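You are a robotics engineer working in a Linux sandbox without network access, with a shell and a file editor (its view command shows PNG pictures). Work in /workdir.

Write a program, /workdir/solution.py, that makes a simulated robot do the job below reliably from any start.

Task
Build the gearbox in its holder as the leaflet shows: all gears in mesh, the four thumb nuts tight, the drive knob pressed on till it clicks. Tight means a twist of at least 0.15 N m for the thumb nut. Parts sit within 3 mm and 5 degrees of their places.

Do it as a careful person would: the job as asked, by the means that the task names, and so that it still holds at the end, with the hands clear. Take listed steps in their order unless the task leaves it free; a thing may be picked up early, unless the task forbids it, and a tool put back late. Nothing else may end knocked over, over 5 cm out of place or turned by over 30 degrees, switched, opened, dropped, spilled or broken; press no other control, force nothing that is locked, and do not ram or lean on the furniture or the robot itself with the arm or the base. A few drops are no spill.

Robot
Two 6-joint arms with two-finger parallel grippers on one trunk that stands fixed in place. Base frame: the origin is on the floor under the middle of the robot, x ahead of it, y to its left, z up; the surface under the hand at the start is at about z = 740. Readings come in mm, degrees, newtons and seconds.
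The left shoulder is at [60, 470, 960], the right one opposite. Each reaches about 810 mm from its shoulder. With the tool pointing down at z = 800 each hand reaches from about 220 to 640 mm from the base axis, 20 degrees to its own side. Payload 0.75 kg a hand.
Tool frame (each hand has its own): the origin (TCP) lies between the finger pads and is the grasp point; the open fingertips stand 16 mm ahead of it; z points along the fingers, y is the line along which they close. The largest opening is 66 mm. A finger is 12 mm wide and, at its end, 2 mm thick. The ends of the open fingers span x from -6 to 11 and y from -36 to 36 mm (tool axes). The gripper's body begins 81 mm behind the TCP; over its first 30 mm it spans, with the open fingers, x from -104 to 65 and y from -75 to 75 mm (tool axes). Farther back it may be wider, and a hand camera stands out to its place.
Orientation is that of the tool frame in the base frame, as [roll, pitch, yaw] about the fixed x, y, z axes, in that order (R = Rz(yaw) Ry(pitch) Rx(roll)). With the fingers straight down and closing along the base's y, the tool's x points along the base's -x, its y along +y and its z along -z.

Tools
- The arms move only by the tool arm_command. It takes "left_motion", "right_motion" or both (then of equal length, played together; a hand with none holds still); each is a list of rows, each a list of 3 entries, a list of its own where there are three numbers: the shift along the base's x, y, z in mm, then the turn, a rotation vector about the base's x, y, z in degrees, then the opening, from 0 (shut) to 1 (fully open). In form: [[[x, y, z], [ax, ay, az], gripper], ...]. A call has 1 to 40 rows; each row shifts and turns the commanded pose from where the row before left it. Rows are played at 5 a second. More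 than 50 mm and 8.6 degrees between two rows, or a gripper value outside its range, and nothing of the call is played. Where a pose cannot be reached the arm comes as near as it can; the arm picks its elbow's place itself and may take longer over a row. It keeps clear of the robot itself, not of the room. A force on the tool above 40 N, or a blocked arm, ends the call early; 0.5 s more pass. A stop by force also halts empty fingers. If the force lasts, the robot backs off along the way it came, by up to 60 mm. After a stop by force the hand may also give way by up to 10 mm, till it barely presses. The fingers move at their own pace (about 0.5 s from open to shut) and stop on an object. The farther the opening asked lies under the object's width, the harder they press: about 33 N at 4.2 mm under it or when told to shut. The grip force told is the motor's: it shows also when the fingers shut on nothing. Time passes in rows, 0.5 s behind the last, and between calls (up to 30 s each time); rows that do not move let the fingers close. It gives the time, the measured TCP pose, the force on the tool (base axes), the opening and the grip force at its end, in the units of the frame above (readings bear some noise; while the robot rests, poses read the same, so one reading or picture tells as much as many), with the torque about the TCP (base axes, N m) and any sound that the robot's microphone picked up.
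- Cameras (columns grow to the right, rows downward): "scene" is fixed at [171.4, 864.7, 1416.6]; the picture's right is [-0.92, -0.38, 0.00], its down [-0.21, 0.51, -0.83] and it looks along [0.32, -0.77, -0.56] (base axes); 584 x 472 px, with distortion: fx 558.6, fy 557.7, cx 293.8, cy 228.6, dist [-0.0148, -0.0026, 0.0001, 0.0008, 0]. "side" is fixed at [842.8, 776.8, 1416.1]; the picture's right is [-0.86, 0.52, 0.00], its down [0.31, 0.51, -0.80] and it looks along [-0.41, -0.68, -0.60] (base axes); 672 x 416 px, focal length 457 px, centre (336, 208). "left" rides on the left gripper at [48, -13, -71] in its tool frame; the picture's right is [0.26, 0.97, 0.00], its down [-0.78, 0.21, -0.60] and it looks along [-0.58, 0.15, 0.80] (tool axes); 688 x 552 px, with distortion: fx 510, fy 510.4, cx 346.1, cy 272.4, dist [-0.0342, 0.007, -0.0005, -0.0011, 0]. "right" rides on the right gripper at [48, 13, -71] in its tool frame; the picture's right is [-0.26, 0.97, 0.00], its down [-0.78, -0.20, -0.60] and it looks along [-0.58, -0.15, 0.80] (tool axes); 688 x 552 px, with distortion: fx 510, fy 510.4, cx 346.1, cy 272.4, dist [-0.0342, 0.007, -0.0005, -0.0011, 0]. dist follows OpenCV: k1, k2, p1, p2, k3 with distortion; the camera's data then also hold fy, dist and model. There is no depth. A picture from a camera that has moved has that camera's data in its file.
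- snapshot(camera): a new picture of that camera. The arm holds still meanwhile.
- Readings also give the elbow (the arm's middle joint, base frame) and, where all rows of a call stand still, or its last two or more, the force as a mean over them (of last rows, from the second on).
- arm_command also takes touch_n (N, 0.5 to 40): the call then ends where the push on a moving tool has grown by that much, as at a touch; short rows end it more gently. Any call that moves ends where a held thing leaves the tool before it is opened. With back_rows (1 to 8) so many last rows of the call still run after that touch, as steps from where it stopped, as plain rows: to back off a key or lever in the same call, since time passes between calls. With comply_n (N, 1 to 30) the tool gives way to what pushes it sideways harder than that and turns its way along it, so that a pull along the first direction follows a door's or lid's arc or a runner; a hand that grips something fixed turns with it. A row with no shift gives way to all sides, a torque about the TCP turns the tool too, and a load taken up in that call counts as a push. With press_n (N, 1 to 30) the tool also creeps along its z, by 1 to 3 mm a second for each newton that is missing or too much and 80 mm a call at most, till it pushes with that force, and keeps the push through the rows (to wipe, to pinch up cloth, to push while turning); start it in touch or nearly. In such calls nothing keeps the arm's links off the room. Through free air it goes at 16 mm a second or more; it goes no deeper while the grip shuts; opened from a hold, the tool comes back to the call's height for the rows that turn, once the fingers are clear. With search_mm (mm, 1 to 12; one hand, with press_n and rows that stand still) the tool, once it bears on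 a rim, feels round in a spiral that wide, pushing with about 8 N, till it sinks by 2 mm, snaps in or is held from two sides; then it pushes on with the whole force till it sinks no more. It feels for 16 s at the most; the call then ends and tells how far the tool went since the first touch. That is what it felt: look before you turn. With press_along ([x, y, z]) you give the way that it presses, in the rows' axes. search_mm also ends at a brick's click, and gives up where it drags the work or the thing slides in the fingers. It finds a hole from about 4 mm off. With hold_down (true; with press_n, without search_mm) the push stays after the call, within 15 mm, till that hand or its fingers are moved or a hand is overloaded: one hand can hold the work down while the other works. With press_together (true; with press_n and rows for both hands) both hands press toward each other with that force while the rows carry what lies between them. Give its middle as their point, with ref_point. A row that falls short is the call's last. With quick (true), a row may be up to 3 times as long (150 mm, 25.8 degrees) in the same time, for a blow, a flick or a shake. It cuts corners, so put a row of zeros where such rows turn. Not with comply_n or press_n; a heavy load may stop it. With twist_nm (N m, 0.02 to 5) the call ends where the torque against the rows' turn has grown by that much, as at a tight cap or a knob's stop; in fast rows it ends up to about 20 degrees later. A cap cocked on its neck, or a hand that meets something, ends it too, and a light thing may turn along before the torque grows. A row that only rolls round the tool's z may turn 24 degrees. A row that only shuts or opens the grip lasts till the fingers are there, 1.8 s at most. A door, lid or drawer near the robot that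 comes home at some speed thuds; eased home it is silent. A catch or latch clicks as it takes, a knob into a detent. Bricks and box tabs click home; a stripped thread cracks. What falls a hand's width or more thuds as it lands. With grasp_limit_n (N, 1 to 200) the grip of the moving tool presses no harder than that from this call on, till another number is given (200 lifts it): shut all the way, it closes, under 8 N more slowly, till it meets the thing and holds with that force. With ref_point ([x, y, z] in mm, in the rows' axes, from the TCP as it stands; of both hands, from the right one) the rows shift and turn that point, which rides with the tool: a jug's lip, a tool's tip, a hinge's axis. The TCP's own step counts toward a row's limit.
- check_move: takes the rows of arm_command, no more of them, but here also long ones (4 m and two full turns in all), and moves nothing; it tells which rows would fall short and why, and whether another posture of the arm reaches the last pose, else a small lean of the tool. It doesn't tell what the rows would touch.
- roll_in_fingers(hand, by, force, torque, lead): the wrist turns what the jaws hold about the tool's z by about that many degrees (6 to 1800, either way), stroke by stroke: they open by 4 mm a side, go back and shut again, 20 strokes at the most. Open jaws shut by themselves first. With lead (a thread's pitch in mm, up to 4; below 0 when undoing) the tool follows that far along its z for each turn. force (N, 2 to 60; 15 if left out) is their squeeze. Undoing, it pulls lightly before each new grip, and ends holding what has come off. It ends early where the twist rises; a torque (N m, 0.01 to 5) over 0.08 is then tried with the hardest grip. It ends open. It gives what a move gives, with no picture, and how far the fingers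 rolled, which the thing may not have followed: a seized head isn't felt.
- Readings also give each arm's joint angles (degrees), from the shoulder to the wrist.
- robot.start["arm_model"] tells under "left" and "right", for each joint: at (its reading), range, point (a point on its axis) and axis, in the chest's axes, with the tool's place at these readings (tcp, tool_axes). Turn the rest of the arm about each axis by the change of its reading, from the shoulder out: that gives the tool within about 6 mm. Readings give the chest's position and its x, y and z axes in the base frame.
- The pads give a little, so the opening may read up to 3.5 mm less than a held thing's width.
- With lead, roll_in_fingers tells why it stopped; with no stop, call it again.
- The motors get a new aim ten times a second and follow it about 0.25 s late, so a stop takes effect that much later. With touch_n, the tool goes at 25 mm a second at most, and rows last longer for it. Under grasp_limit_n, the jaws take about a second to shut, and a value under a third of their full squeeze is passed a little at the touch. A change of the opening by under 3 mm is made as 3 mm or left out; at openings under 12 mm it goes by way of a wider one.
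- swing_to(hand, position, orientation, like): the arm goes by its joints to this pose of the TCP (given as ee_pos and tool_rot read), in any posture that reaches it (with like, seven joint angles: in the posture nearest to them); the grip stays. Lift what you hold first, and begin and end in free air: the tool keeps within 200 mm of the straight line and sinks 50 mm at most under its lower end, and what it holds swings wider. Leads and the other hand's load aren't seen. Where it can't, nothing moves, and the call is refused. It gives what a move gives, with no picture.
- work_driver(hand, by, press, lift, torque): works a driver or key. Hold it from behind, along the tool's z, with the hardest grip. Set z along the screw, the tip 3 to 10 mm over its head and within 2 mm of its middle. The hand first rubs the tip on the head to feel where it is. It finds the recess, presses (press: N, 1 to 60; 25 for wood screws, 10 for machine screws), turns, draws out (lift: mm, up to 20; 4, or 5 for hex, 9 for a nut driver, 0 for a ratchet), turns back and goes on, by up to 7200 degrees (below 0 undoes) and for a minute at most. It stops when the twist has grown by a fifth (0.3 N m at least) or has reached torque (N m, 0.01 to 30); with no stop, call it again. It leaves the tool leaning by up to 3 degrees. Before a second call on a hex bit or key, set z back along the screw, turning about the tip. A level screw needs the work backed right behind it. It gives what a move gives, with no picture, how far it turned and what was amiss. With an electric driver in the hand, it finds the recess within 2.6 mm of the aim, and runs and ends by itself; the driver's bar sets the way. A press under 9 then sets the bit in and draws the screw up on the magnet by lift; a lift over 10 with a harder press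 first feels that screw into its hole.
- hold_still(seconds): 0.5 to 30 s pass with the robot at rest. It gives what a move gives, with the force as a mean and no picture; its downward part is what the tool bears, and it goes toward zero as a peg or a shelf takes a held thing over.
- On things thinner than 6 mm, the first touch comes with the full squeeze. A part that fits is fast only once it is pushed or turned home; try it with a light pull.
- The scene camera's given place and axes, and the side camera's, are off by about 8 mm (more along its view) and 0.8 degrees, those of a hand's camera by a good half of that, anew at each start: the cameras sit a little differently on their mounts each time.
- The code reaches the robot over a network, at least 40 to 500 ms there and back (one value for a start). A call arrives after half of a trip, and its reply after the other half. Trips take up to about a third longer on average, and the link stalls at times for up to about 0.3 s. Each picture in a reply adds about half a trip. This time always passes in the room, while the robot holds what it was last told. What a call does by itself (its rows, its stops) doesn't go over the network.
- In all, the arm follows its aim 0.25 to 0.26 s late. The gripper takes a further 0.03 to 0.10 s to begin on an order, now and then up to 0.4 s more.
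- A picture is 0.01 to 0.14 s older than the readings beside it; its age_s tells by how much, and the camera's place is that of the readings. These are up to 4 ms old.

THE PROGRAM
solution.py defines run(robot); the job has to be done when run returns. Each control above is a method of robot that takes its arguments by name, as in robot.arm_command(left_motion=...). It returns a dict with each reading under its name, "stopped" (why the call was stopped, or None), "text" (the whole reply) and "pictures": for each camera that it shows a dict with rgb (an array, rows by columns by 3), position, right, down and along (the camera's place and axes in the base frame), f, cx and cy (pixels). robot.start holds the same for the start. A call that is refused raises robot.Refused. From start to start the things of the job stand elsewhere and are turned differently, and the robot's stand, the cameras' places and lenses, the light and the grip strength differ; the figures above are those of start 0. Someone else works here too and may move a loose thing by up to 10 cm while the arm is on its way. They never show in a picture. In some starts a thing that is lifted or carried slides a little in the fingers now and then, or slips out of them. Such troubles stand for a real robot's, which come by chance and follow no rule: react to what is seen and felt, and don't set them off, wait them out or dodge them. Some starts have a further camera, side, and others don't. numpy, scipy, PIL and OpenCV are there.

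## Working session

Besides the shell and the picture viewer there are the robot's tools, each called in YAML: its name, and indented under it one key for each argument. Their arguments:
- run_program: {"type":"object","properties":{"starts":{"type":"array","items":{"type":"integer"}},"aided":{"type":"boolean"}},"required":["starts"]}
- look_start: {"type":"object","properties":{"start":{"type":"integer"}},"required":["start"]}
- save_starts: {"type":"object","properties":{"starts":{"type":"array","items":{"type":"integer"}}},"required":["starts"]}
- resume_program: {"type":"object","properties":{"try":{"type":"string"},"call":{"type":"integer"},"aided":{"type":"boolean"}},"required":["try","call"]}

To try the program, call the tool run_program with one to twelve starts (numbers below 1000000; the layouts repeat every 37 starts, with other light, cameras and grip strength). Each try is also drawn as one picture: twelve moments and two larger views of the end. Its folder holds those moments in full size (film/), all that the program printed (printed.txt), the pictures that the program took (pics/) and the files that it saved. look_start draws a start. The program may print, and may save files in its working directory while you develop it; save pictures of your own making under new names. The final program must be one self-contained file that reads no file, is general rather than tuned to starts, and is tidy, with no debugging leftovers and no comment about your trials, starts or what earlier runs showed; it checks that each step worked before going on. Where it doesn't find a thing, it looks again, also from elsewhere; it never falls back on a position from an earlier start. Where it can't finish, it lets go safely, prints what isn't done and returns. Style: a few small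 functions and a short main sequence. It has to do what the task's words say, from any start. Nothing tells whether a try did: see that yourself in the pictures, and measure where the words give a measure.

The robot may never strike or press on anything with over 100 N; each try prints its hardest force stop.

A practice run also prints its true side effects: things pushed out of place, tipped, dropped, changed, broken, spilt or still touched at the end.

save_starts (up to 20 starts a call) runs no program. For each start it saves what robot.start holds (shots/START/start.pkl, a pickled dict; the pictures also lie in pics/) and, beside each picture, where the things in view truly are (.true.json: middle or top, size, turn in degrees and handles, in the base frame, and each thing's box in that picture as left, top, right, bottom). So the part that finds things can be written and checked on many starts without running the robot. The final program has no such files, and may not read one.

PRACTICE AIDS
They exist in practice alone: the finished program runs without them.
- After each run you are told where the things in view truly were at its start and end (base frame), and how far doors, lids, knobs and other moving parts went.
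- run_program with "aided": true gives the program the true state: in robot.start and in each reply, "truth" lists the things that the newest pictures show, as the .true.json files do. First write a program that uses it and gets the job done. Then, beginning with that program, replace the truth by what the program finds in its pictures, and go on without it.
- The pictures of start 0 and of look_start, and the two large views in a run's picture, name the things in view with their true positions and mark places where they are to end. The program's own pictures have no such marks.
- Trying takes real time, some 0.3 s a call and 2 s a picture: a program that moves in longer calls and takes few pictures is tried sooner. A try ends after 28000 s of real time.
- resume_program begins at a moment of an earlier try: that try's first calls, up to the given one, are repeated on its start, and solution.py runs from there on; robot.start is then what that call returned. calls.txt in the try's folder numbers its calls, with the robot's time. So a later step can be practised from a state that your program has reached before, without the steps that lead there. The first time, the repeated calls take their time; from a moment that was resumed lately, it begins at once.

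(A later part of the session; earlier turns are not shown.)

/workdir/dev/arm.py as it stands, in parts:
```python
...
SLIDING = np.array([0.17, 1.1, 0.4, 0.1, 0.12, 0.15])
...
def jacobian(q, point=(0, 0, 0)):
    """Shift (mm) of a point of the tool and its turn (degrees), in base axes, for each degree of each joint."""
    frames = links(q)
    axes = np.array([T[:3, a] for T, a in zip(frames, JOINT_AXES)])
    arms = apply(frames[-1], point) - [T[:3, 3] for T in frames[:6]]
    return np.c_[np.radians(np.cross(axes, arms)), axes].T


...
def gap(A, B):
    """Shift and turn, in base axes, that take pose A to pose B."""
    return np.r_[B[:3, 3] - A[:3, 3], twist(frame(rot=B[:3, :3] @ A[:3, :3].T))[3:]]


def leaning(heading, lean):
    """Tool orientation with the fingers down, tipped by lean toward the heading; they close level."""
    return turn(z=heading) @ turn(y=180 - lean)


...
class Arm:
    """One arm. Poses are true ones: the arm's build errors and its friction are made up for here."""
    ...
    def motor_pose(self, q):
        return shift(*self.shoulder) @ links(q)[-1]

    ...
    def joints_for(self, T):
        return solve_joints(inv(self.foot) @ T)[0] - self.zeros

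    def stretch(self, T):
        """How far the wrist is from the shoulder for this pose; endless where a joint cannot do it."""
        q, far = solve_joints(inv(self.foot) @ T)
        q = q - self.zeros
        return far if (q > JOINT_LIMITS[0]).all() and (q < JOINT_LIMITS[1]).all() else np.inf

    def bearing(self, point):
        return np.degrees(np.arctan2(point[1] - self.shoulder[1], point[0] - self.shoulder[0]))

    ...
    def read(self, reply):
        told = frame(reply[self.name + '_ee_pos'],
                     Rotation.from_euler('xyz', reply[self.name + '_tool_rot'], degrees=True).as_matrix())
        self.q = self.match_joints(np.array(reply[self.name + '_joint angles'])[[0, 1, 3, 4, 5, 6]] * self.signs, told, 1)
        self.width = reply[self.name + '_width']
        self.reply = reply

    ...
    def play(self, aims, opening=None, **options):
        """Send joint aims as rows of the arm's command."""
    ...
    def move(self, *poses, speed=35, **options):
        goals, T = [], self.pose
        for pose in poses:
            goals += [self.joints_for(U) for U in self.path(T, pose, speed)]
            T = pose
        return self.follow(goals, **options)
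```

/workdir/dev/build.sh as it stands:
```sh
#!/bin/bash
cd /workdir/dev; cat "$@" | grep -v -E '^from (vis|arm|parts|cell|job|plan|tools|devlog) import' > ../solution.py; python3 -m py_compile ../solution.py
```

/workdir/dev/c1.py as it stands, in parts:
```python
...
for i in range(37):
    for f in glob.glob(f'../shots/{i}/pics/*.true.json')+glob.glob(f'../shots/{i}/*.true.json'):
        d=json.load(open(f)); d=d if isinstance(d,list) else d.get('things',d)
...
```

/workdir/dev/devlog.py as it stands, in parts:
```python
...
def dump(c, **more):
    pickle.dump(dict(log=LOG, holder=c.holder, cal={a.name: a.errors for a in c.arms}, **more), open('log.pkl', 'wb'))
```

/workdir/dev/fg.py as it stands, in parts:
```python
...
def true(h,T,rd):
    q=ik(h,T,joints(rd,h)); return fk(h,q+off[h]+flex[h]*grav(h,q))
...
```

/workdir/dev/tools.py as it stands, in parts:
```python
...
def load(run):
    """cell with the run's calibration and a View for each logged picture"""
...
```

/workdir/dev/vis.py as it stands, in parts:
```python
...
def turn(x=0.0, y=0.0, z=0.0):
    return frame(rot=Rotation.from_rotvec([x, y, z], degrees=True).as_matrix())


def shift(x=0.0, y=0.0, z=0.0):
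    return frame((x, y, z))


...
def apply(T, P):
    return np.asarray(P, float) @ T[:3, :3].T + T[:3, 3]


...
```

View /workdir/pics/a.png

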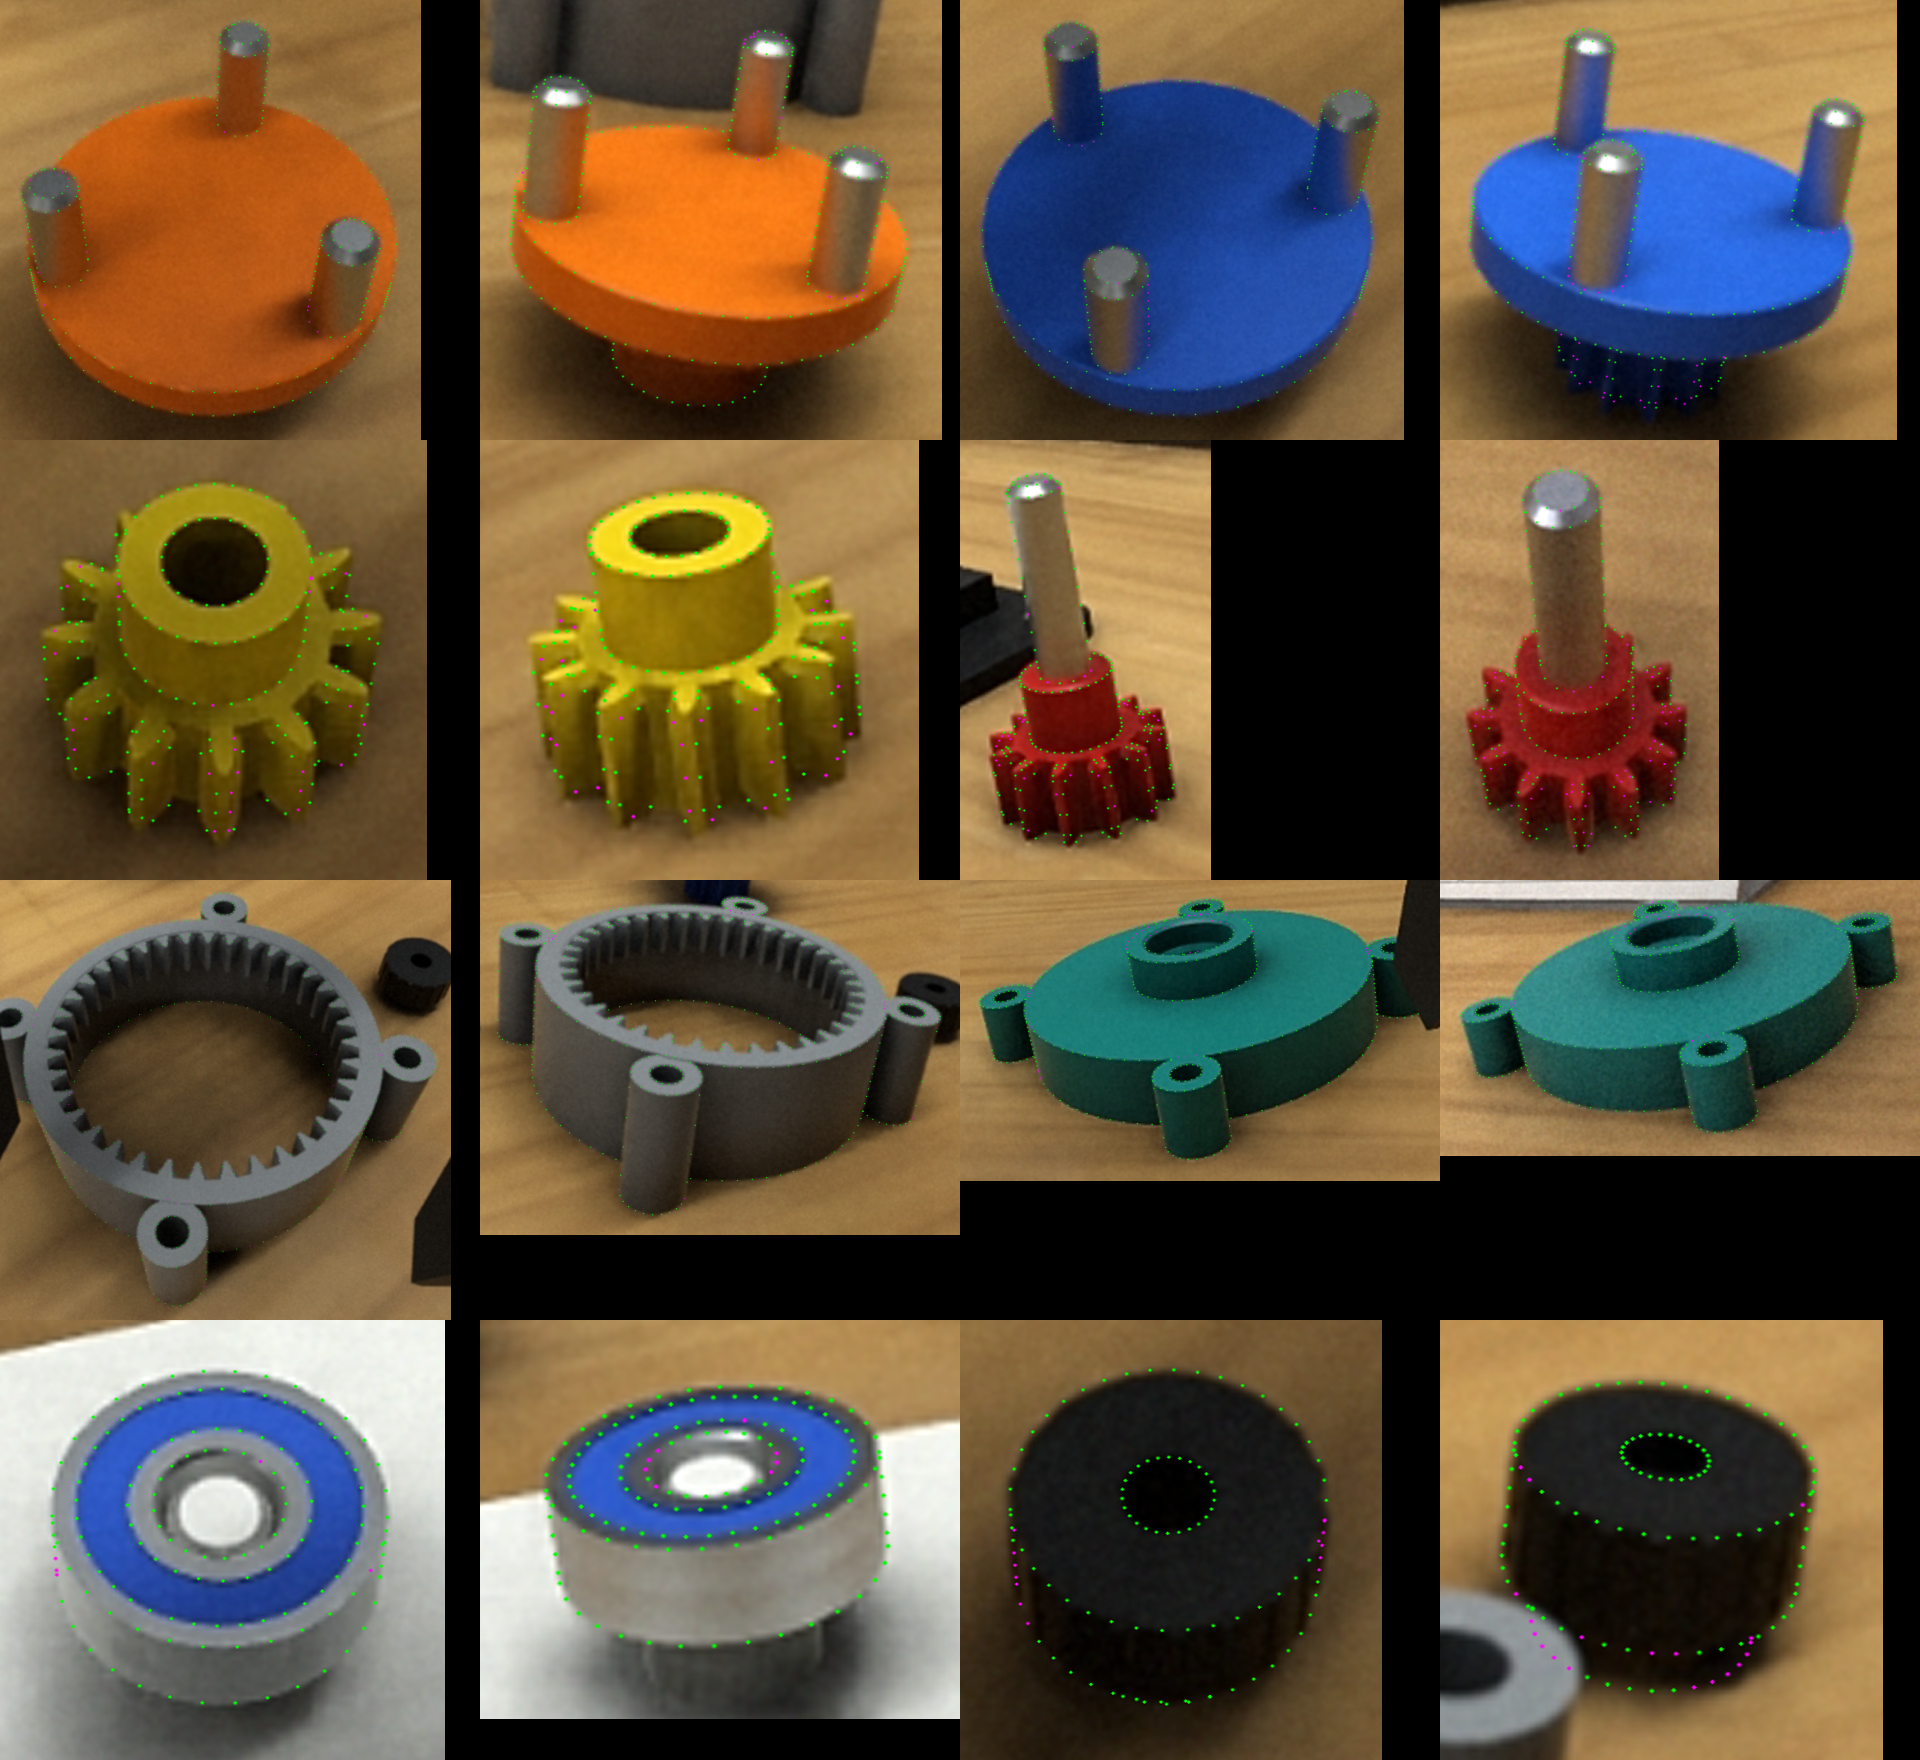

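```bash
cd /workdir/dev; ls ../shots/3 ../shots/3/pics; cat > col.py <<'E'
from tools import *
import json,glob,collections
S=collections.defaultdict(list)
for i in range(37):
    for f in glob.glob(f'../shots/{i}/pics/*.true.json'):
        if 'left' not in f and 'right' not in f: continue
        d=json.load(open(f)); d=d if isinstance(d,list) else d.get('things',d)
        im=cv2.imread(f.replace('.true.json','.png'))[...,::-1]; im=cv2.GaussianBlur(im.astype(np.float32),(0,0),1)
        hsv=cv2.cvtColor(im/255,cv2.COLOR_RGB2HSV)
        wood=(hsv[...,0]>15)&(hsv[...,0]<50)&(hsv[...,1]>.25)&(hsv[...,2]>.25)
        if wood.mean()<.1: continue
        W=np.median(hsv[wood],0); S['wood'].append(np.r_[W,W[2],0,1]); 
        for t in d:
            if 'box' not in t: continue
            l,tp,r,b=t['box']
            if l<2 or tp<2 or r>685 or b>549: continue
            u,v=(l+r)/2,(tp+b)/2; w=(r-l)*(.5 if 'ring g' in t['name'] else .25)
            P=hsv[int(v-w):int(v+w),int(u-w):int(u+w)].reshape(-1,3)
            if not len(P): continue
            n=t['name']
            if 'ring g' in n: P=P[(P[:,1]<np.percentile(P[:,1],20))]
            elif 'nut' in n: pass
            else: P=P[P[:,1]>np.percentile(P[:,1],50)]
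            if not len(P): continue
            m=np.median(np.c_[(P[:,0]+30)%360-30,P[:,1:]],0)
            if m[2]<.13 and 'nut' not in n: continue
            S[n].append(np.r_[m,m[2]/W[2],m[0]-W[0],(1-m[1])/(1-W[1])])
for n,v in S.items():
    v=np.array(v); print(f'{n:15}',len(v),*[np.percentile(v[:,k],[3,15,50,85,97]) for k in (0,1,3,4,5)])
E
python3 col.py
```

```text
../shots/3:
pics
start.pkl

../shots/3/pics:
000_left.json
000_left.png
000_left.true.json
000_right.json
000_right.png
000_right.true.json
000_scene.json
000_scene.png
000_scene.true.json
000_side.json
000_side.png
000_side.true.json
wood            74 [31.02 32.1  34.04 35.58 36.91] [0.47 0.5  0.54 0.58 0.59] [0.44 0.49 0.55 0.62 0.7 ] [0. 0. 0. 0. 0.] [1. 1. 1. 1. 1.]
planet gear     142 [44.33 45.91 47.69 49.72 51.19] [0.83 0.89 0.94 0.96 0.97] [0.68 0.78 0.92 1.06 1.16] [11.6  12.34 13.73 14.84 16.12] [0.06 0.08 0.12 0.23 0.33]
gearbox cover   37 [169.59 171.07 174.69 177.39 180.18] [0.66 0.7  0.74 0.78 0.79] [0.52 0.56 0.63 0.69 0.78] [134.14 137.81 140.41 142.87 146.3 ] [0.43 0.47 0.58 0.69 0.82]
middle carrier  30 [219.04 220.02 220.47 221.71 222.53] [0.67 0.72 0.78 0.81 0.83] [0.85 1.12 1.18 1.29 1.43] [183.33 184.41 186.76 189.38 190.75] [0.32 0.41 0.5  0.6  0.72]
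sun gear        23 [2.41 3.26 3.95 5.08 5.72] [0.81 0.83 0.85 0.88 0.92] [0.55 0.72 0.77 0.82 0.88] [-32.66 -31.82 -30.09 -28.14 -27.59] [0.18 0.27 0.32 0.36 0.39]
ring gear       36 [ 15.22  33.34 121.81 225.28 265.89] [0.02 0.03 0.04 0.1  0.19] [0.29 0.59 0.67 0.76 0.79] [-15.72  -0.8   86.55 192.67 234.89] [1.71 1.89 2.09 2.22 2.31]
thumb nut       79 [  6.72  23.75  49.81 218.41 274.7 ] [0.03 0.05 0.08 0.14 0.2 ] [0.15 0.17 0.21 0.29 0.32] [-24.49  -8.65  12.83 184.03 243.26] [1.55 1.86 2.01 2.08 2.17]
ball bearing    23 [220.73 222.8  224.49 226.14 228.06] [0.19 0.29 0.47 0.53 0.57] [0.86 0.92 1.   1.23 1.43] [185.18 186.54 190.23 193.84 196.5 ] [0.84 0.99 1.16 1.56 1.85]
output carrier  21 [21.78 23.49 24.39 25.83 26.58] [0.74 0.76 0.83 0.89 0.9 ] [0.8  1.26 1.34 1.4  1.43] [-12.12 -10.62  -9.18  -8.17  -7.28] [0.22 0.25 0.37 0.5  0.58]
```

```bash
cd /workdir/dev; cat > exp9.py <<'E'
import pickle
def run(robot):
    A=[Arm(robot,'left'),Arm(robot,'right')]; log=[]
    for a,p in zip(A,[(500,110,880),(500,-130,880)]):
        a.move(shift(*p)@leaning(a.bearing(p),24))
    def step(tag,dl,dr,wig):
        mo={}
        for a,d in zip(A,(dl,dr)):
            B=turn(z=a.q[0])[:3,:3]; z=a.motor_pose(a.q)[:3,2]*wig
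            mo[a.name+'_motion']=[[(B@np.array(d[:3],float)).tolist(),(z+B@np.array(d[3:],float)).tolist(),1],[[0,0,0],(-z).tolist(),1],[[0,0,0],[0,0,0],1]]
        rep=robot.arm_command(**mo)
        for a in A: a.read(rep)
        log.append((tag,[(a.q.copy(),a.motor_pose(a.q),np.array(rep[a.name+'_contact_force'])) for a in A]))
    for wig in (2.,0.):
        step('pre',[0,8,0,0,0,0],[8,0,0,0,0,0],wig)
        for i in range(14): step(f'L tan +.3 | R rad +.3 w{wig}',[0,.3,0,0,0,0],[.3,0,0,0,0,0],wig)
        for i in range(16): step(f'L tan -.4 | R rad -.4 w{wig}',[0,-.4,0,0,0,0],[-.4,0,0,0,0,0],wig)
    step('pre',[0,0,-25,0,0,0],[0,0,0,0,3,0],2)
    for i in range(12): step('L z -.4 | R pitch .1 w2',[0,0,-.4,0,0,0],[0,0,0,0,.1,0],2)
    pickle.dump(log,open('log.pkl','wb'))
E
./build.sh vis.py arm.py exp9.py
```

```text
(no output)
```

run_program:
  starts: [12]

```text
start 12: the program ran to its end; ended at 93 s after 77 calls; force stops 0; side effects: none; picture: runs/012_start12/film.png
truly, at the start (base frame, mm): output carrier middle [513.0, 438.0, 763.0], turned -53.0 degrees; middle carrier middle [548.0, 226.0, 764.0], turned 138.0 degrees; sun gear middle [678.0, 280.0, 766.0], turned -107.0 degrees; ring gear middle [352.0, 479.0, 755.0], turned 152.0 degrees; planet gear middle [542.0, -325.0, 750.0], turned -76.0 degrees; planet gear middle [400.0, 21.0, 750.0], turned 87.0 degrees; planet gear middle [333.0, -300.0, 750.0], turned -127.0 degrees; ring gear middle [422.0, 289.0, 755.0], turned 165.0 degrees; planet gear middle [375.0, -128.0, 750.0], turned 165.0 degrees; planet gear middle [349.0, 156.0, 750.0], turned -109.0 degrees; planet gear middle [345.0, -8.0, 750.0], turned -174.0 degrees; gearbox cover middle [524.0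, -72.0, 753.0], turned -86.0 degrees; ball bearing middle [466.0, -243.0, 759.0], turned -107.0 degrees; thumb nut middle [608.0, 0.0, 747.0], turned 124.0 degrees; thumb nut middle [320.0, 356.0, 747.0], turned 56.0 degrees; thumb nut middle [318.0, 59.0, 747.0], turned 105.0 degrees
truly, at the end (base frame, mm): output carrier middle [513.0, 438.0, 763.0], turned -53.0 degrees; middle carrier middle [548.0, 226.0, 764.0], turned 138.0 degrees; sun gear middle [678.0, 280.0, 766.0], turned -107.0 degrees; ring gear middle [352.0, 479.0, 755.0], turned 152.0 degrees; planet gear middle [542.0, -325.0, 750.0], turned -76.0 degrees; planet gear middle [400.0, 21.0, 750.0], turned 87.0 degrees; planet gear middle [333.0, -300.0, 750.0], turned -127.0 degrees; ring gear middle [422.0, 289.0, 755.0], turned 165.0 degrees; planet gear middle [375.0, -128.0, 750.0], turned 165.0 degrees; planet gear middle [349.0, 156.0, 750.0], turned -109.0 degrees; planet gear middle [345.0, -8.0, 750.0], turned -174.0 degrees; gearbox cover middle [524.0, -72.0, 753.0], turned -86.0 degrees; ball bearing middle [466.0, -243.0, 759.0], turned -107.0 degrees; thumb nut middle [608.0, 0.0, 747.0], turned 124.0 degrees; thumb nut middle [320.0, 356.0, 747.0], turned 56.0 degrees; thumb nut middle [318.0, 59.0, 747.0], turned 105.0 degrees
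```

```bash
cd /workdir/dev; cat > f6.py <<'E'
from tools import *
from arm import *
L=pickle.load(open('../runs/012_start12/log.pkl','rb'))
for tag,S in L:
    if tag=='pre': ref=S; print(); continue
    out=[]
    for (q,T,f),(q0,T0,_) in zip(S,ref):
        B=turn(z=q0[0])[:3,:3]; out+=[B.T@gap(T0,T)[:3],q-q0]
    print(tag[:8]+tag[-5:],*out)
E
python3 f6.py | sed 's/  */ /g'
```

```text
L tan +. w2.0 [ 0.18 0.25 -0.2 ] [ 0.04 0.02 0.03 -0.08 -0.11 0.24] [ 1.07 0.22 -0.11] [-0.01 0.15 -0.22 0.14 -0.03 -0.06]
L tan +. w2.0 [ 0.09 1.2 -0.2 ] [ 0.07 0.01 0.04 0.19 -0.1 -0.18] [ 1.22 0.1 -0.11] [-0.02 0.17 -0.24 0.14 -0.05 0.08]
L tan +. w2.0 [ 0.24 1.32 -0.4 ] [ 0.15 0.03 0.05 -0.09 -0.18 0.2 ] [ 1.6 0.29 -0.7 ] [-0.02 0.29 -0.32 0.2 -0.09 0.01]
L tan +. w2.0 [-0.27 2.17 -0.7 ] [ 0.17 0.04 0.04 0.23 -0.01 -0.1 ] [ 1.86 -0.02 -0.6 ] [-0.02 0.32 -0.39 0.06 -0.07 0.16]
L tan +. w2.0 [-0.36 1.47 -0.7 ] [ 0.2 0.04 0.06 -0.22 0.01 0.61] [ 2.12 0.15 -0.51] [-0.02 0.37 -0.5 0.14 0.02 0.08]
L tan +. w2.0 [-0.51 1.99 -1. ] [ 0.24 0.06 0.07 -0.17 0.03 0.09] [ 2.16 0.01 -0.8 ] [-0.02 0.46 -0.66 0.08 0.22 0.3 ]
L tan +. w2.0 [-0.66 2.64 -1.1 ] [ 0.26 0.11 -0.05 0.02 0.24 0.02] [ 2.51 -0. -0.6 ] [-0.02 0.5 -0.75 0.07 0.24 0.26]
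L tan +. w2.0 [ 0.84 2.68 -0.71] [ 0.31 0.15 -0.09 -0.16 -0.17 0.21] [ 2.69 0.24 -1.01] [-0.03 0.57 -0.79 0.23 0.22 0.05]
L tan +. w2.0 [-0.48 2.9 -1.6 ] [ 0.34 0.18 -0.07 -0.2 0.18 0.62] [ 3.09 -0.06 -0.8 ] [-0.05 0.59 -0.86 0.18 0.21 -0.23]
L tan +. w2.0 [ 0.78 3.25 -0.8 ] [ 0.39 0.15 -0.06 -0.27 -0.2 0.34] [ 3.96 -0.23 -0.7 ] [-0.04 0.71 -1.07 0.05 0.23 0.16]
L tan +. w2.0 [-0.5 4.27 -1.5 ] [ 0.4 0.17 -0.09 0.13 0.22 -0.05] [ 4.2 0.08 -1.1 ] [-0.04 0.81 -1.18 0.19 0.3 -0.19]
L tan +. w2.0 [ 0.01 3.28 -1.3 ] [ 0.4 0.19 -0.12 -0.29 0.11 0.21] [ 4.37 -0.17 -1.1 ] [-0.05 0.83 -1.21 0.13 0.28 0.26]
L tan +. w2.0 [ 0.88 3.59 -1. ] [ 0.41 0.22 -0.16 -0.19 -0.1 0.22] [ 4.55 0.21 -1.1 ] [-0.05 0.87 -1.28 0.27 0.32 -0.12]
L tan +. w2.0 [ 0.19 3.68 -1.5 ] [ 0.4 0.24 -0.16 -0.1 0.1 0.52] [ 4.76 0.16 -1. ] [-0.05 0.88 -1.31 0.26 0.31 -0.31]
L tan -. w2.0 [-0.08 3.22 -1.7 ] [ 0.4 0.25 -0.17 -0.32 0.2 0.6 ] [ 4.89 -0.17 -1. ] [-0.04 0.91 -1.36 0.08 0.34 0.15]
L tan -. w2.0 [-0.12 4.07 -1.9 ] [ 0.41 0.27 -0.16 0.02 0.18 0.23] [ 4.66 -0.13 -1.2 ] [-0.04 0.92 -1.38 0.09 0.42 0.19]
L tan -. w2.0 [-0.32 3.53 -2.3 ] [ 0.43 0.26 -0.06 -0.28 0.09 0.22] [ 4.73 0.31 -1.2 ] [-0.06 0.94 -1.39 0.35 0.42 -0.35]
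L tan -. w2.0 [-0.53 3.48 -2.4 ] [ 0.42 0.28 -0.11 -0.27 0.22 0.64] [ 4.78 0.02 -1.31] [-0.04 0.95 -1.41 0.18 0.42 0.11]
L tan -. w2.0 [-0.34 3.39 -2.4 ] [ 0.42 0.29 -0.11 -0.33 0.16 0.71] [ 5.25 0.3 -1.31] [-0.06 0.96 -1.38 0.36 0.22 -0.31]
L tan -. w2.0 [-0.5 3.77 -2.59] [ 0.43 0.3 -0.11 -0.19 0.2 0.18] [ 5.05 0.21 -1.6 ] [-0.06 0.96 -1.31 0.35 0.18 -0.02]
L tan -. w2.0 [ 0.53 4.21 -2. ] [ 0.42 0.3 -0.15 -0. -0.06 0.3 ] [ 4.6 -0.07 -2.1 ] [-0.07 0.97 -1.25 0.26 0.22 -0.13]
L tan -. w2.0 [-0.51 4.27 -2.51] [ 0.41 0.31 -0.14 0.09 0.26 -0.08] [ 4.35 0.11 -2.81] [-0.08 0.97 -1.09 0.38 0.02 -0.23]
L tan -. w2.0 [-0.18 3.51 -2.9 ] [ 0.35 0.36 -0.14 0.02 0.12 0.02] [ 4.16 -0.63 -3.21] [-0.08 0.99 -1.08 0.07 0.04 0.27]
L tan -. w2.0 [ 0.44 2.87 -2.6 ] [ 0.31 0.37 -0.17 -0.1 -0.02 0.19] [ 2.69 -0.26 -4.71] [-0.06 0.95 -0.75 0.14 -0.03 -0.04]
L tan -. w2.0 [ 0.22 2.82 -2.8 ] [ 0.24 0.38 -0.16 0.2 0.01 -0.2 ] [ 2.38 -0.8 -5.3 ] [-0.06 1.04 -0.84 -0.08 0.17 0.24]
L tan -. w2.0 [-0.81 2.38 -3.1 ] [ 0.27 0.35 -0.12 -0.09 0.3 0.12] [ 2.6 0.3 -5.4] [-0.07 1.01 -0.7 0.43 -0.1 -0.25]
L tan -. w2.0 [ 0.18 2.41 -2.7 ] [ 0.22 0.36 -0.15 0.11 0.02 -0.32] [ 1.85 -0.38 -6. ] [-0.05 0.98 -0.57 0.04 -0.09 -0.04]
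L tan -. w2.0 [ 0.47 1.86 -2.8 ] [ 0.14 0.38 -0.14 0.18 -0.09 -0.29] [ 1.54 -0.78 -6.41] [-0.04 0.97 -0.48 -0.14 -0.15 0.37]
L tan -. w2.0 [-0.26 0.53 -3.1 ] [ 0.05 0.38 -0.13 0.01 0.12 -0.02] [ 0.87 -0.51 -7.4 ] [-0.07 0.97 -0.27 0.07 -0.28 0.08]
L tan -. w2.0 [-0.42 0.55 -3.2 ] [ 0.03 0.39 -0.16 0.12 0.2 -0.47] [ 0.39 -0.65 -8.4 ] [-0.05 0.97 -0.07 -0.04 -0.49 0.56]

L tan +. w0.0 [0.02 0.14 0. ] [ 0.01 0. -0. 0. -0. 0. ] [ 0.93 -0.08 0.31] [-0.01 0.14 -0.32 -0.01 0.18 -0.04]
L tan +. w0.0 [0.05 1.42 0.1 ] [ 0.17 -0.01 -0.01 -0.1 0.01 0.21] [1.13 0.02 0.41] [ 0. 0.17 -0.38 -0.01 0.2 -0.04]
L tan +. w0.0 [0.12 1.48 0.2 ] [ 0.17 -0.01 -0.02 -0.09 0.01 0.21] [ 1.49 -0. 0.5 ] [ 0. 0.23 -0.52 -0.03 0.28 -0.13]
L tan +. w0.0 [0.21 1.54 0.2 ] [ 0.18 -0.01 -0.01 -0.09 -0.03 0.22] [1.64 0.02 0.6 ] [ 0.01 0.25 -0.57 -0.03 0.31 -0.12]
L tan +. w0.0 [0.32 1.74 0.2 ] [ 0.2 0.02 -0.06 -0.09 -0. 0.22] [1.92 0.05 0.6 ] [ 0.01 0.31 -0.69 -0.03 0.4 -0.12]
L tan +. w0.0 [0.39 1.81 0.21] [ 0.21 0.03 -0.07 -0.13 -0.01 0.29] [2.2 0.09 0.8 ] [ 0.01 0.33 -0.76 -0.03 0.42 -0.12]
L tan +. w0.0 [0.34 1.89 0.2 ] [ 0.22 0.02 -0.06 -0.12 -0. 0.3 ] [2.53 0.21 0.71] [ 0.02 0.37 -0.8 -0.02 0.36 -0.12]
L tan +. w0.0 [ 0.07 2.71 -0.09] [ 0.33 0.07 -0.12 -0.22 0.17 0.48] [2.76 0.17 0.81] [ 0.02 0.4 -0.86 -0.03 0.39 -0.12]
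L tan +. w0.0 [ 0.24 2.83 -0. ] [ 0.34 0.09 -0.19 -0.2 0.21 0.52] [3.85 0.46 0.81] [ 0.05 0.64 -1.31 -0.02 0.68 -0.11]
L tan +. w0.0 [0.41 2.95 0.1 ] [ 0.35 0.09 -0.2 -0.21 0.17 0.49] [4.12 0.5 1.01] [ 0.05 0.65 -1.36 -0.02 0.67 -0.1 ]
L tan +. w0.0 [ 0.4 3.44 -0.09] [ 0.4 0.11 -0.2 -0.22 0.16 0.61] [4.35 0.46 1.01] [ 0.05 0.68 -1.41 -0.02 0.66 -0.11]
L tan +. w0.0 [ 0.34 3.53 -0.19] [ 0.41 0.12 -0.19 -0.23 0.16 0.62] [4.54 0.56 0.92] [ 0.06 0.71 -1.44 -0.03 0.64 -0.14]
L tan +. w0.0 [ 0.36 3.67 -0.19] [ 0.43 0.12 -0.19 -0.22 0.16 0.62] [ 4.7 0.44 -0.29] [ 0.06 0.89 -1.53 -0.08 0.65 -0.12]
L tan +. w0.0 [ 0.38 4.44 -0.39] [ 0.5 0.15 -0.21 -0.2 0.18 0.7 ] [ 4.98 0.49 -0.09] [ 0.07 0.91 -1.61 -0.1 0.68 -0.11]
L tan -. w0.0 [ 0.4 4.58 -0.49] [ 0.51 0.16 -0.22 -0.19 0.17 0.7 ] [ 5.11 0.65 -0.1 ] [ 0.08 0.93 -1.64 -0.09 0.68 -0.11]
L tan -. w0.0 [ 0.34 4.67 -0.59] [ 0.52 0.17 -0.21 -0.2 0.17 0.71] [ 5.16 0.72 -0.19] [ 0.1 0.95 -1.65 -0.12 0.67 -0.09]
L tan -. w0.0 [ 0.34 4.67 -0.69] [ 0.52 0.18 -0.2 -0.2 0.17 0.71] [ 5.12 0.64 -0.1 ] [ 0.09 0.94 -1.67 -0.13 0.72 -0.09]
L tan -. w0.0 [ 0.35 4.67 -0.8 ] [ 0.52 0.19 -0.22 -0.2 0.17 0.71] [ 5.03 0.7 -0.29] [ 0.09 0.94 -1.62 -0.12 0.67 -0.09]
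L tan -. w0.0 [ 0.35 4.67 -0.8 ] [ 0.52 0.19 -0.22 -0.2 0.17 0.71] [ 4.88 0.82 -0.59] [ 0.11 0.96 -1.6 -0.13 0.67 -0.13]
L tan -. w0.0 [ 0.42 4.58 -0.8 ] [ 0.51 0.21 -0.25 -0.19 0.2 0.7 ] [ 4.86 0.82 -0.89] [ 0.11 1. -1.61 -0.13 0.68 -0.13]
L tan -. w0.0 [ 0.49 4.64 -0.69] [ 0.5 0.22 -0.3 -0.1 0.26 0.51] [ 4.56 0.92 -1.19] [ 0.12 0.98 -1.53 -0.13 0.65 -0.13]
L tan -. w0.0 [ 0.68 4.55 -0.49] [ 0.49 0.22 -0.34 -0.1 0.25 0.51] [ 4.32 1.1 -1.69] [ 0.14 1.01 -1.51 -0.13 0.67 -0.12]
L tan -. w0.0 [ 0.88 4.44 -0.39] [ 0.47 0.25 -0.4 -0.09 0.28 0.54] [ 4.04 1.2 -1.98] [ 0.15 1.01 -1.46 -0.12 0.68 -0.12]
L tan -. w0.0 [ 1. 4.29 -0.39] [ 0.46 0.26 -0.42 -0.1 0.27 0.54] [ 3.83 1.1 -2.28] [ 0.14 1.01 -1.4 -0.13 0.64 -0.12]
L tan -. w0.0 [ 1.17 3.55 -0.29] [ 0.37 0.27 -0.45 -0.03 0.26 0.38] [ 2.82 1.11 -3.68] [ 0.14 1.01 -1.15 -0.13 0.54 -0.12]
L tan -. w0.0 [ 1.25 2.98 -0.19] [ 0.31 0.28 -0.49 -0.02 0.3 0.3 ] [ 2.6 1.15 -3.99] [ 0.14 1.02 -1.13 -0.12 0.57 -0.12]
L tan -. w0.0 [ 1.41 3.09 -0.2 ] [ 0.32 0.31 -0.53 -0.01 0.3 0.29] [ 2.73 1.17 -4.18] [ 0.15 1.03 -1.07 -0.14 0.43 -0.11]
L tan -. w0.0 [ 1.47 3.01 -0.2 ] [ 0.31 0.31 -0.54 -0.01 0.29 0.29] [ 0.86 1.48 -6.39] [ 0.18 0.99 -0.61 -0.13 0.25 -0.1 ]
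L tan -. w0.0 [ 1.34 1.54 -0.3 ] [ 0.14 0.31 -0.52 0.07 0.29 0.08] [ 0.64 1.38 -6.69] [ 0.17 0.98 -0.53 -0.13 0.19 -0.11]
L tan -. w0.0 [ 1.32 1.4 -0.4 ] [ 0.13 0.32 -0.51 0.07 0.29 0.08] [ 0.25 1.18 -7.19] [ 0.15 0.97 -0.43 -0.14 0.16 -0.11]

L z -.4 .1 w2 [-0.59 0.3 -0.8 ] [-0. 0. 0.14 0.14 -0.07 -0.01] [0.87 0.33 0.09] [ 0.01 0.14 -0.26 0.08 0.09 -0.41]
L z -.4 .1 w2 [-0.74 -0.82 -2.51] [-0.04 0.18 0.15 -0.21 -0.14 0.69] [ 0.62 0.65 -0.1 ] [ 0. 0.19 -0.34 0.24 0.27 -0.42]
L z -.4 .1 w2 [-0.65 -0.26 -2.61] [-0.04 0.18 0.2 0.04 -0.25 0.21] [1.02 0.71 0. ] [-0. 0.33 -0.65 0.26 0.58 -0.62]
L z -.4 .1 w2 [-0.09 -0.7 -2.7 ] [-0.01 0.2 0.23 -0.3 -0.49 0.6 ] [0.94 0.92 0.09] [ 0. 0.36 -0.73 0.33 0.73 -0.73]
L z -.4 .1 w2 [-0.6 -0.84 -4.1 ] [-0.04 0.29 0.34 -0.26 -0.59 0.62] [0.98 0.62 0.2 ] [-0.02 0.39 -0.84 0.29 0.87 -0.39]
L z -.4 .1 w2 [-0.33 -0.37 -4.2 ] [-0.05 0.31 0.33 0. -0.67 0.08] [0.75 0.67 0.1 ] [-0.02 0.4 -0.86 0.29 0.96 -0.53]
L z -.4 .1 w2 [-0.52 -0.78 -4.5 ] [-0.05 0.33 0.37 -0.14 -0.67 0.52] [0.76 0.66 0.19] [-0.02 0.44 -0.96 0.3 1.1 -0.49]
L z -.4 .1 w2 [-0.54 -0.42 -4.5 ] [-0.06 0.29 0.45 0.01 -0.79 0.31] [1.1 0.29 0.3 ] [-0.02 0.6 -1.32 0.15 1.5 -0.24]
L z -.4 .1 w2 [-0.56 -1.06 -5.21] [-0.05 0.37 0.45 -0.31 -0.84 0.4 ] [0.85 0.32 0.3 ] [-0.02 0.63 -1.4 0.17 1.68 -0.59]
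L z -.4 .1 w2 [-0.53 -0.28 -5.9 ] [-0.07 0.45 0.44 0.13 -0.89 0.21] [1.73 0.3 0.1 ] [ 0.01 0.8 -1.67 0.05 1.76 -0.53]
L z -.4 .1 w2 [-0.21 -1.04 -5.7 ] [-0.07 0.44 0.44 -0.2 -0.98 0.4 ] [1.99 0.33 0.1 ] [ 0. 0.83 -1.71 0.07 1.74 -0. ]
L z -.4 .1 w2 [-0.63 -0.48 -7. ] [-0.06 0.57 0.42 0.01 -0.89 0.27] [ 1.5 -0.15 0.3 ] [ 0.01 0.94 -2.05 -0.15 2.37 -0.02]
```

```bash
cd /workdir/dev; cat > exp10.py <<'E'
import pickle
def nudge(a,T,pt,blip,zt=1.5):
    dq=a.joints_for(T)-a.q
    J=jacobian(a.q+a.zeros,pt); e=apply(T,pt)-apply(a.pose,pt)
    dq[3:]*=np.abs(dq[3:])>0.6
    e=e-J[:3,3:]@dq[3:]
    two=np.linalg.solve(J[:2,[0,2]],e[:2])
    dq[:3]=(two[0],0,two[1]) if abs(e[2]-J[2,2]*two[1])<zt else np.linalg.solve(J[:3,:3],e)
    dq[:3]*=np.abs(dq[:3])>(.02,.04,.04)
    lead=a.aim-a.q; s=np.sign(dq)
    g=a.q+dq+np.where(dq==0,np.clip(lead,-SLIDING*np.array([9,.8,9,9,9,9]),SLIDING*np.array([9,.8,9,9,9,9])),s*np.maximum(s*lead,.85*SLIDING))
    b=g.copy(); b[1]-=blip*np.sign(g[1]-a.q[1])
    a.play([b,g,g] if blip else [g,g])
def run(robot):
    L,Rr=Arm(robot,'left'),Arm(robot,'right'); log=[]
    Rr.move(shift(330,-450,1000)@leaning(0,0))
    rng=np.random.default_rng(int(abs(robot.start['left_ee_pos'][0]))); pt=(0,0,25)
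    for i in range(15):
        a=L
        while True:
            p=np.array([rng.uniform(430,540),rng.uniform(60,200),880]); T=shift(*p)@leaning(a.bearing(p)+rng.uniform(-25,25),rng.uniform(22,28))
            if a.stretch(T)<588: break
        a.move(shift(0,0,40)@T); a.move(T,speed=15)
        blip=[0,0.4,1.0][i%3]; E=[]
        for k in range(7):
            B=turn(z=a.q[0])[:3,:3]; E.append(np.r_[B.T@(apply(a.pose,pt)-apply(T,pt)),np.linalg.norm(gap(T,a.pose)[3:])])
            if k<6: nudge(a,T,pt,blip)
        log.append((blip,E))
    pickle.dump(log,open('log.pkl','wb'))
E
./build.sh vis.py arm.py exp10.py; cat > f7.py <<'E'
from tools import *
import glob,sys
L=[l for f in glob.glob(f'../runs/{sys.argv[1]}_*/log.pkl') for l in pickle.load(open(f,'rb'))]
for b in sorted({l[0] for l in L}):
    E=np.array([l[1] for l in L if l[0]==b]); h=np.hypot(E[...,0],E[...,1])
    print(b,len(E)); 
    for k,n in enumerate(('rad','tan','z','rot')): print('  ',n,np.sqrt((E[...,k]**2).mean(0)),'mean',E[...,k].mean(0))
    print('   best so far <.5',(np.minimum.accumulate(h,1)<.5).mean(0))
E
```

```text
(no output)
```

run_program:
  starts: [12,4]

```text
start 12: the program ran to its end; ended at 152 s after 121 calls; force stops 0; side effects: none; picture: runs/013_start12/film.png
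truly, at the start (base frame, mm): output carrier middle [513.0, 438.0, 763.0], turned -53.0 degrees; middle carrier middle [548.0, 226.0, 764.0], turned 138.0 degrees; sun gear middle [678.0, 280.0, 766.0], turned -107.0 degrees; ring gear middle [352.0, 479.0, 755.0], turned 152.0 degrees; planet gear middle [542.0, -325.0, 750.0], turned -76.0 degrees; planet gear middle [400.0, 21.0, 750.0], turned 87.0 degrees; planet gear middle [333.0, -300.0, 750.0], turned -127.0 degrees; ring gear middle [422.0, 289.0, 755.0], turned 165.0 degrees; planet gear middle [375.0, -128.0, 750.0], turned 165.0 degrees; planet gear middle [349.0, 156.0, 750.0], turned -109.0 degrees; planet gear middle [345.0, -8.0, 750.0], turned -174.0 degrees; gearbox cover middle [524.0, -72.0, 753.0], turned -86.0 degrees; ball bearing middle [466.0, -243.0, 759.0], turned -107.0 degrees; thumb nut middle [608.0, 0.0, 747.0], turned 124.0 degrees; thumb nut middle [320.0, 356.0, 747.0], turned 56.0 degrees; thumb nut middle [318.0, 59.0, 747.0], turned 105.0 degrees
truly, at the end (base frame, mm): output carrier middle [513.0, 438.0, 763.0], turned -53.0 degrees; middle carrier middle [548.0, 226.0, 764.0], turned 138.0 degrees; sun gear middle [678.0, 280.0, 766.0], turned -107.0 degrees; ring gear middle [352.0, 479.0, 755.0], turned 152.0 degrees; planet gear middle [542.0, -325.0, 750.0], turned -76.0 degrees; planet gear middle [400.0, 21.0, 750.0], turned 87.0 degrees; planet gear middle [333.0, -300.0, 750.0], turned -127.0 degrees; ring gear middle [422.0, 289.0, 755.0], turned 165.0 degrees; planet gear middle [375.0, -128.0, 750.0], turned 165.0 degrees; planet gear middle [349.0, 156.0, 750.0], turned -109.0 degrees; planet gear middle [345.0, -8.0, 750.0], turned -174.0 degrees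; gearbox cover middle [524.0, -72.0, 753.0], turned -86.0 degrees; ball bearing middle [466.0, -243.0, 759.0], turned -107.0 degrees; thumb nut middle [608.0, 0.0, 747.0], turned 124.0 degrees; thumb nut middle [320.0, 356.0, 747.0], turned 56.0 degrees; thumb nut middle [318.0, 59.0, 747.0], turned 105.0 degrees

start 4: the program ran to its end; ended at 184 s after 121 calls; force stops 0; side effects: none; picture: runs/013_start4/film.png
truly, at the start (base frame, mm): output carrier middle [357.0, 121.0, 763.0], turned 8.0 degrees; middle carrier middle [531.0, 184.0, 764.0], turned -49.0 degrees; sun gear middle [430.0, -55.0, 766.0], turned -73.0 degrees; ring gear middle [371.0, 338.0, 755.0], turned 59.0 degrees; planet gear middle [352.0, -66.0, 750.0], turned -82.0 degrees; planet gear middle [410.0, 14.0, 750.0], turned 166.0 degrees; planet gear middle [343.0, -5.0, 750.0], turned 57.0 degrees; ring gear middle [536.0, 299.0, 755.0], turned 95.0 degrees; planet gear middle [666.0, -246.0, 750.0], turned 80.0 degrees; planet gear middle [573.0, -190.0, 750.0], turned -82.0 degrees; planet gear middle [343.0, -237.0, 750.0], turned -136.0 degrees; gearbox cover middle [477.0, -218.0, 753.0], turned -104.0 degrees; ball bearing middle [384.0, -374.0, 759.0], turned -127.0 degrees; thumb nut middle [422.0, 63.0, 747.0], turned -115.0 degrees; thumb nut middle [581.0, -118.0, 747.0], turned -117.0 degrees; thumb nut middle [359.0, -137.0, 747.0], turned -6.0 degrees
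truly, at the end (base frame, mm): output carrier middle [357.0, 121.0, 763.0], turned 8.0 degrees; middle carrier middle [531.0, 184.0, 764.0], turned -49.0 degrees; sun gear middle [430.0, -55.0, 766.0], turned -73.0 degrees; ring gear middle [371.0, 338.0, 755.0], turned 59.0 degrees; planet gear middle [352.0, -66.0, 750.0], turned -82.0 degrees; planet gear middle [410.0, 14.0, 750.0], turned 166.0 degrees; planet gear middle [343.0, -5.0, 750.0], turned 57.0 degrees; ring gear middle [536.0, 299.0, 755.0], turned 95.0 degrees; planet gear middle [666.0, -246.0, 750.0], turned 80.0 degrees; planet gear middle [573.0, -190.0, 750.0], turned -82.0 degrees; planet gear middle [343.0, -237.0, 750.0], turned -136.0 degrees; gearbox cover middle [477.0, -218.0, 753.0], turned -104.0 degrees; ball bearing middle [384.0, -374.0, 759.0], turned -127.0 degrees; thumb nut middle [422.0, 63.0, 747.0], turned -115.0 degrees; thumb nut middle [581.0, -118.0, 747.0], turned -117.0 degrees; thumb nut middle [359.0, -137.0, 747.0], turned -6.0 degrees
```

```bash
cd /workdir/dev; python3 f7.py 013
```

```text
0 10
   rad [1.81 0.54 1.01 1.55 1.45 0.9  1.21] mean [-1.64 -0.04  0.64 -0.22 -0.42 -0.06  0.17]
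   tan [0.69 0.66 0.54 0.57 0.56 0.58 0.91] mean [ 0.02  0.11 -0.13  0.17  0.06 -0.26  0.32]
   z [1.96 1.62 1.35 2.08 2.08 1.61 1.47] mean [-0.11 -1.06 -0.41 -0.78 -1.04 -0.41  0.21]
   rot [0.46 0.29 0.32 0.42 0.28 0.36 0.32] mean [0.41 0.27 0.28 0.38 0.23 0.32 0.3 ]
   best so far <.5 [0.  0.3 0.4 0.5 0.6 0.6 0.6]
0.4 10
   rad [1.86 1.19 1.8  0.83 1.16 1.   1.53] mean [-1.74  0.41 -0.21 -0.51  0.18 -0.53  0.56]
   tan [0.81 0.59 0.61 1.14 1.18 0.96 0.75] mean [ 0.2   0.07 -0.19 -0.33  0.86  0.27 -0.41]
   z [1.55 1.85 1.99 1.41 1.88 1.27 1.94] mean [ 0.14 -0.13 -0.65 -0.93 -0.1  -0.82  0.53]
   rot [0.44 0.32 0.39 0.3  0.33 0.37 0.43] mean [0.38 0.29 0.38 0.28 0.31 0.33 0.4 ]
   best so far <.5 [0.  0.  0.  0.4 0.4 0.4 0.4]
1.0 10
   rad [1.47 1.11 1.06 1.18 1.19 1.12 1.29] mean [-1.34  0.82 -0.24 -0.56  0.57 -0.41 -0.13]
   tan [0.93 0.75 0.71 0.72 0.87 0.77 1.29] mean [-0.17 -0.07  0.3   0.17 -0.2  -0.07  0.54]
   z [1.57 0.85 2.03 1.46 1.27 1.85 1.89] mean [ 0.46  0.24 -0.87 -1.15 -0.06 -1.21 -0.89]
   rot [0.45 0.46 0.4  0.36 0.54 0.49 0.56] mean [0.43 0.43 0.34 0.33 0.49 0.41 0.51]
   best so far <.5 [0.1 0.1 0.3 0.4 0.5 0.5 0.6]
```

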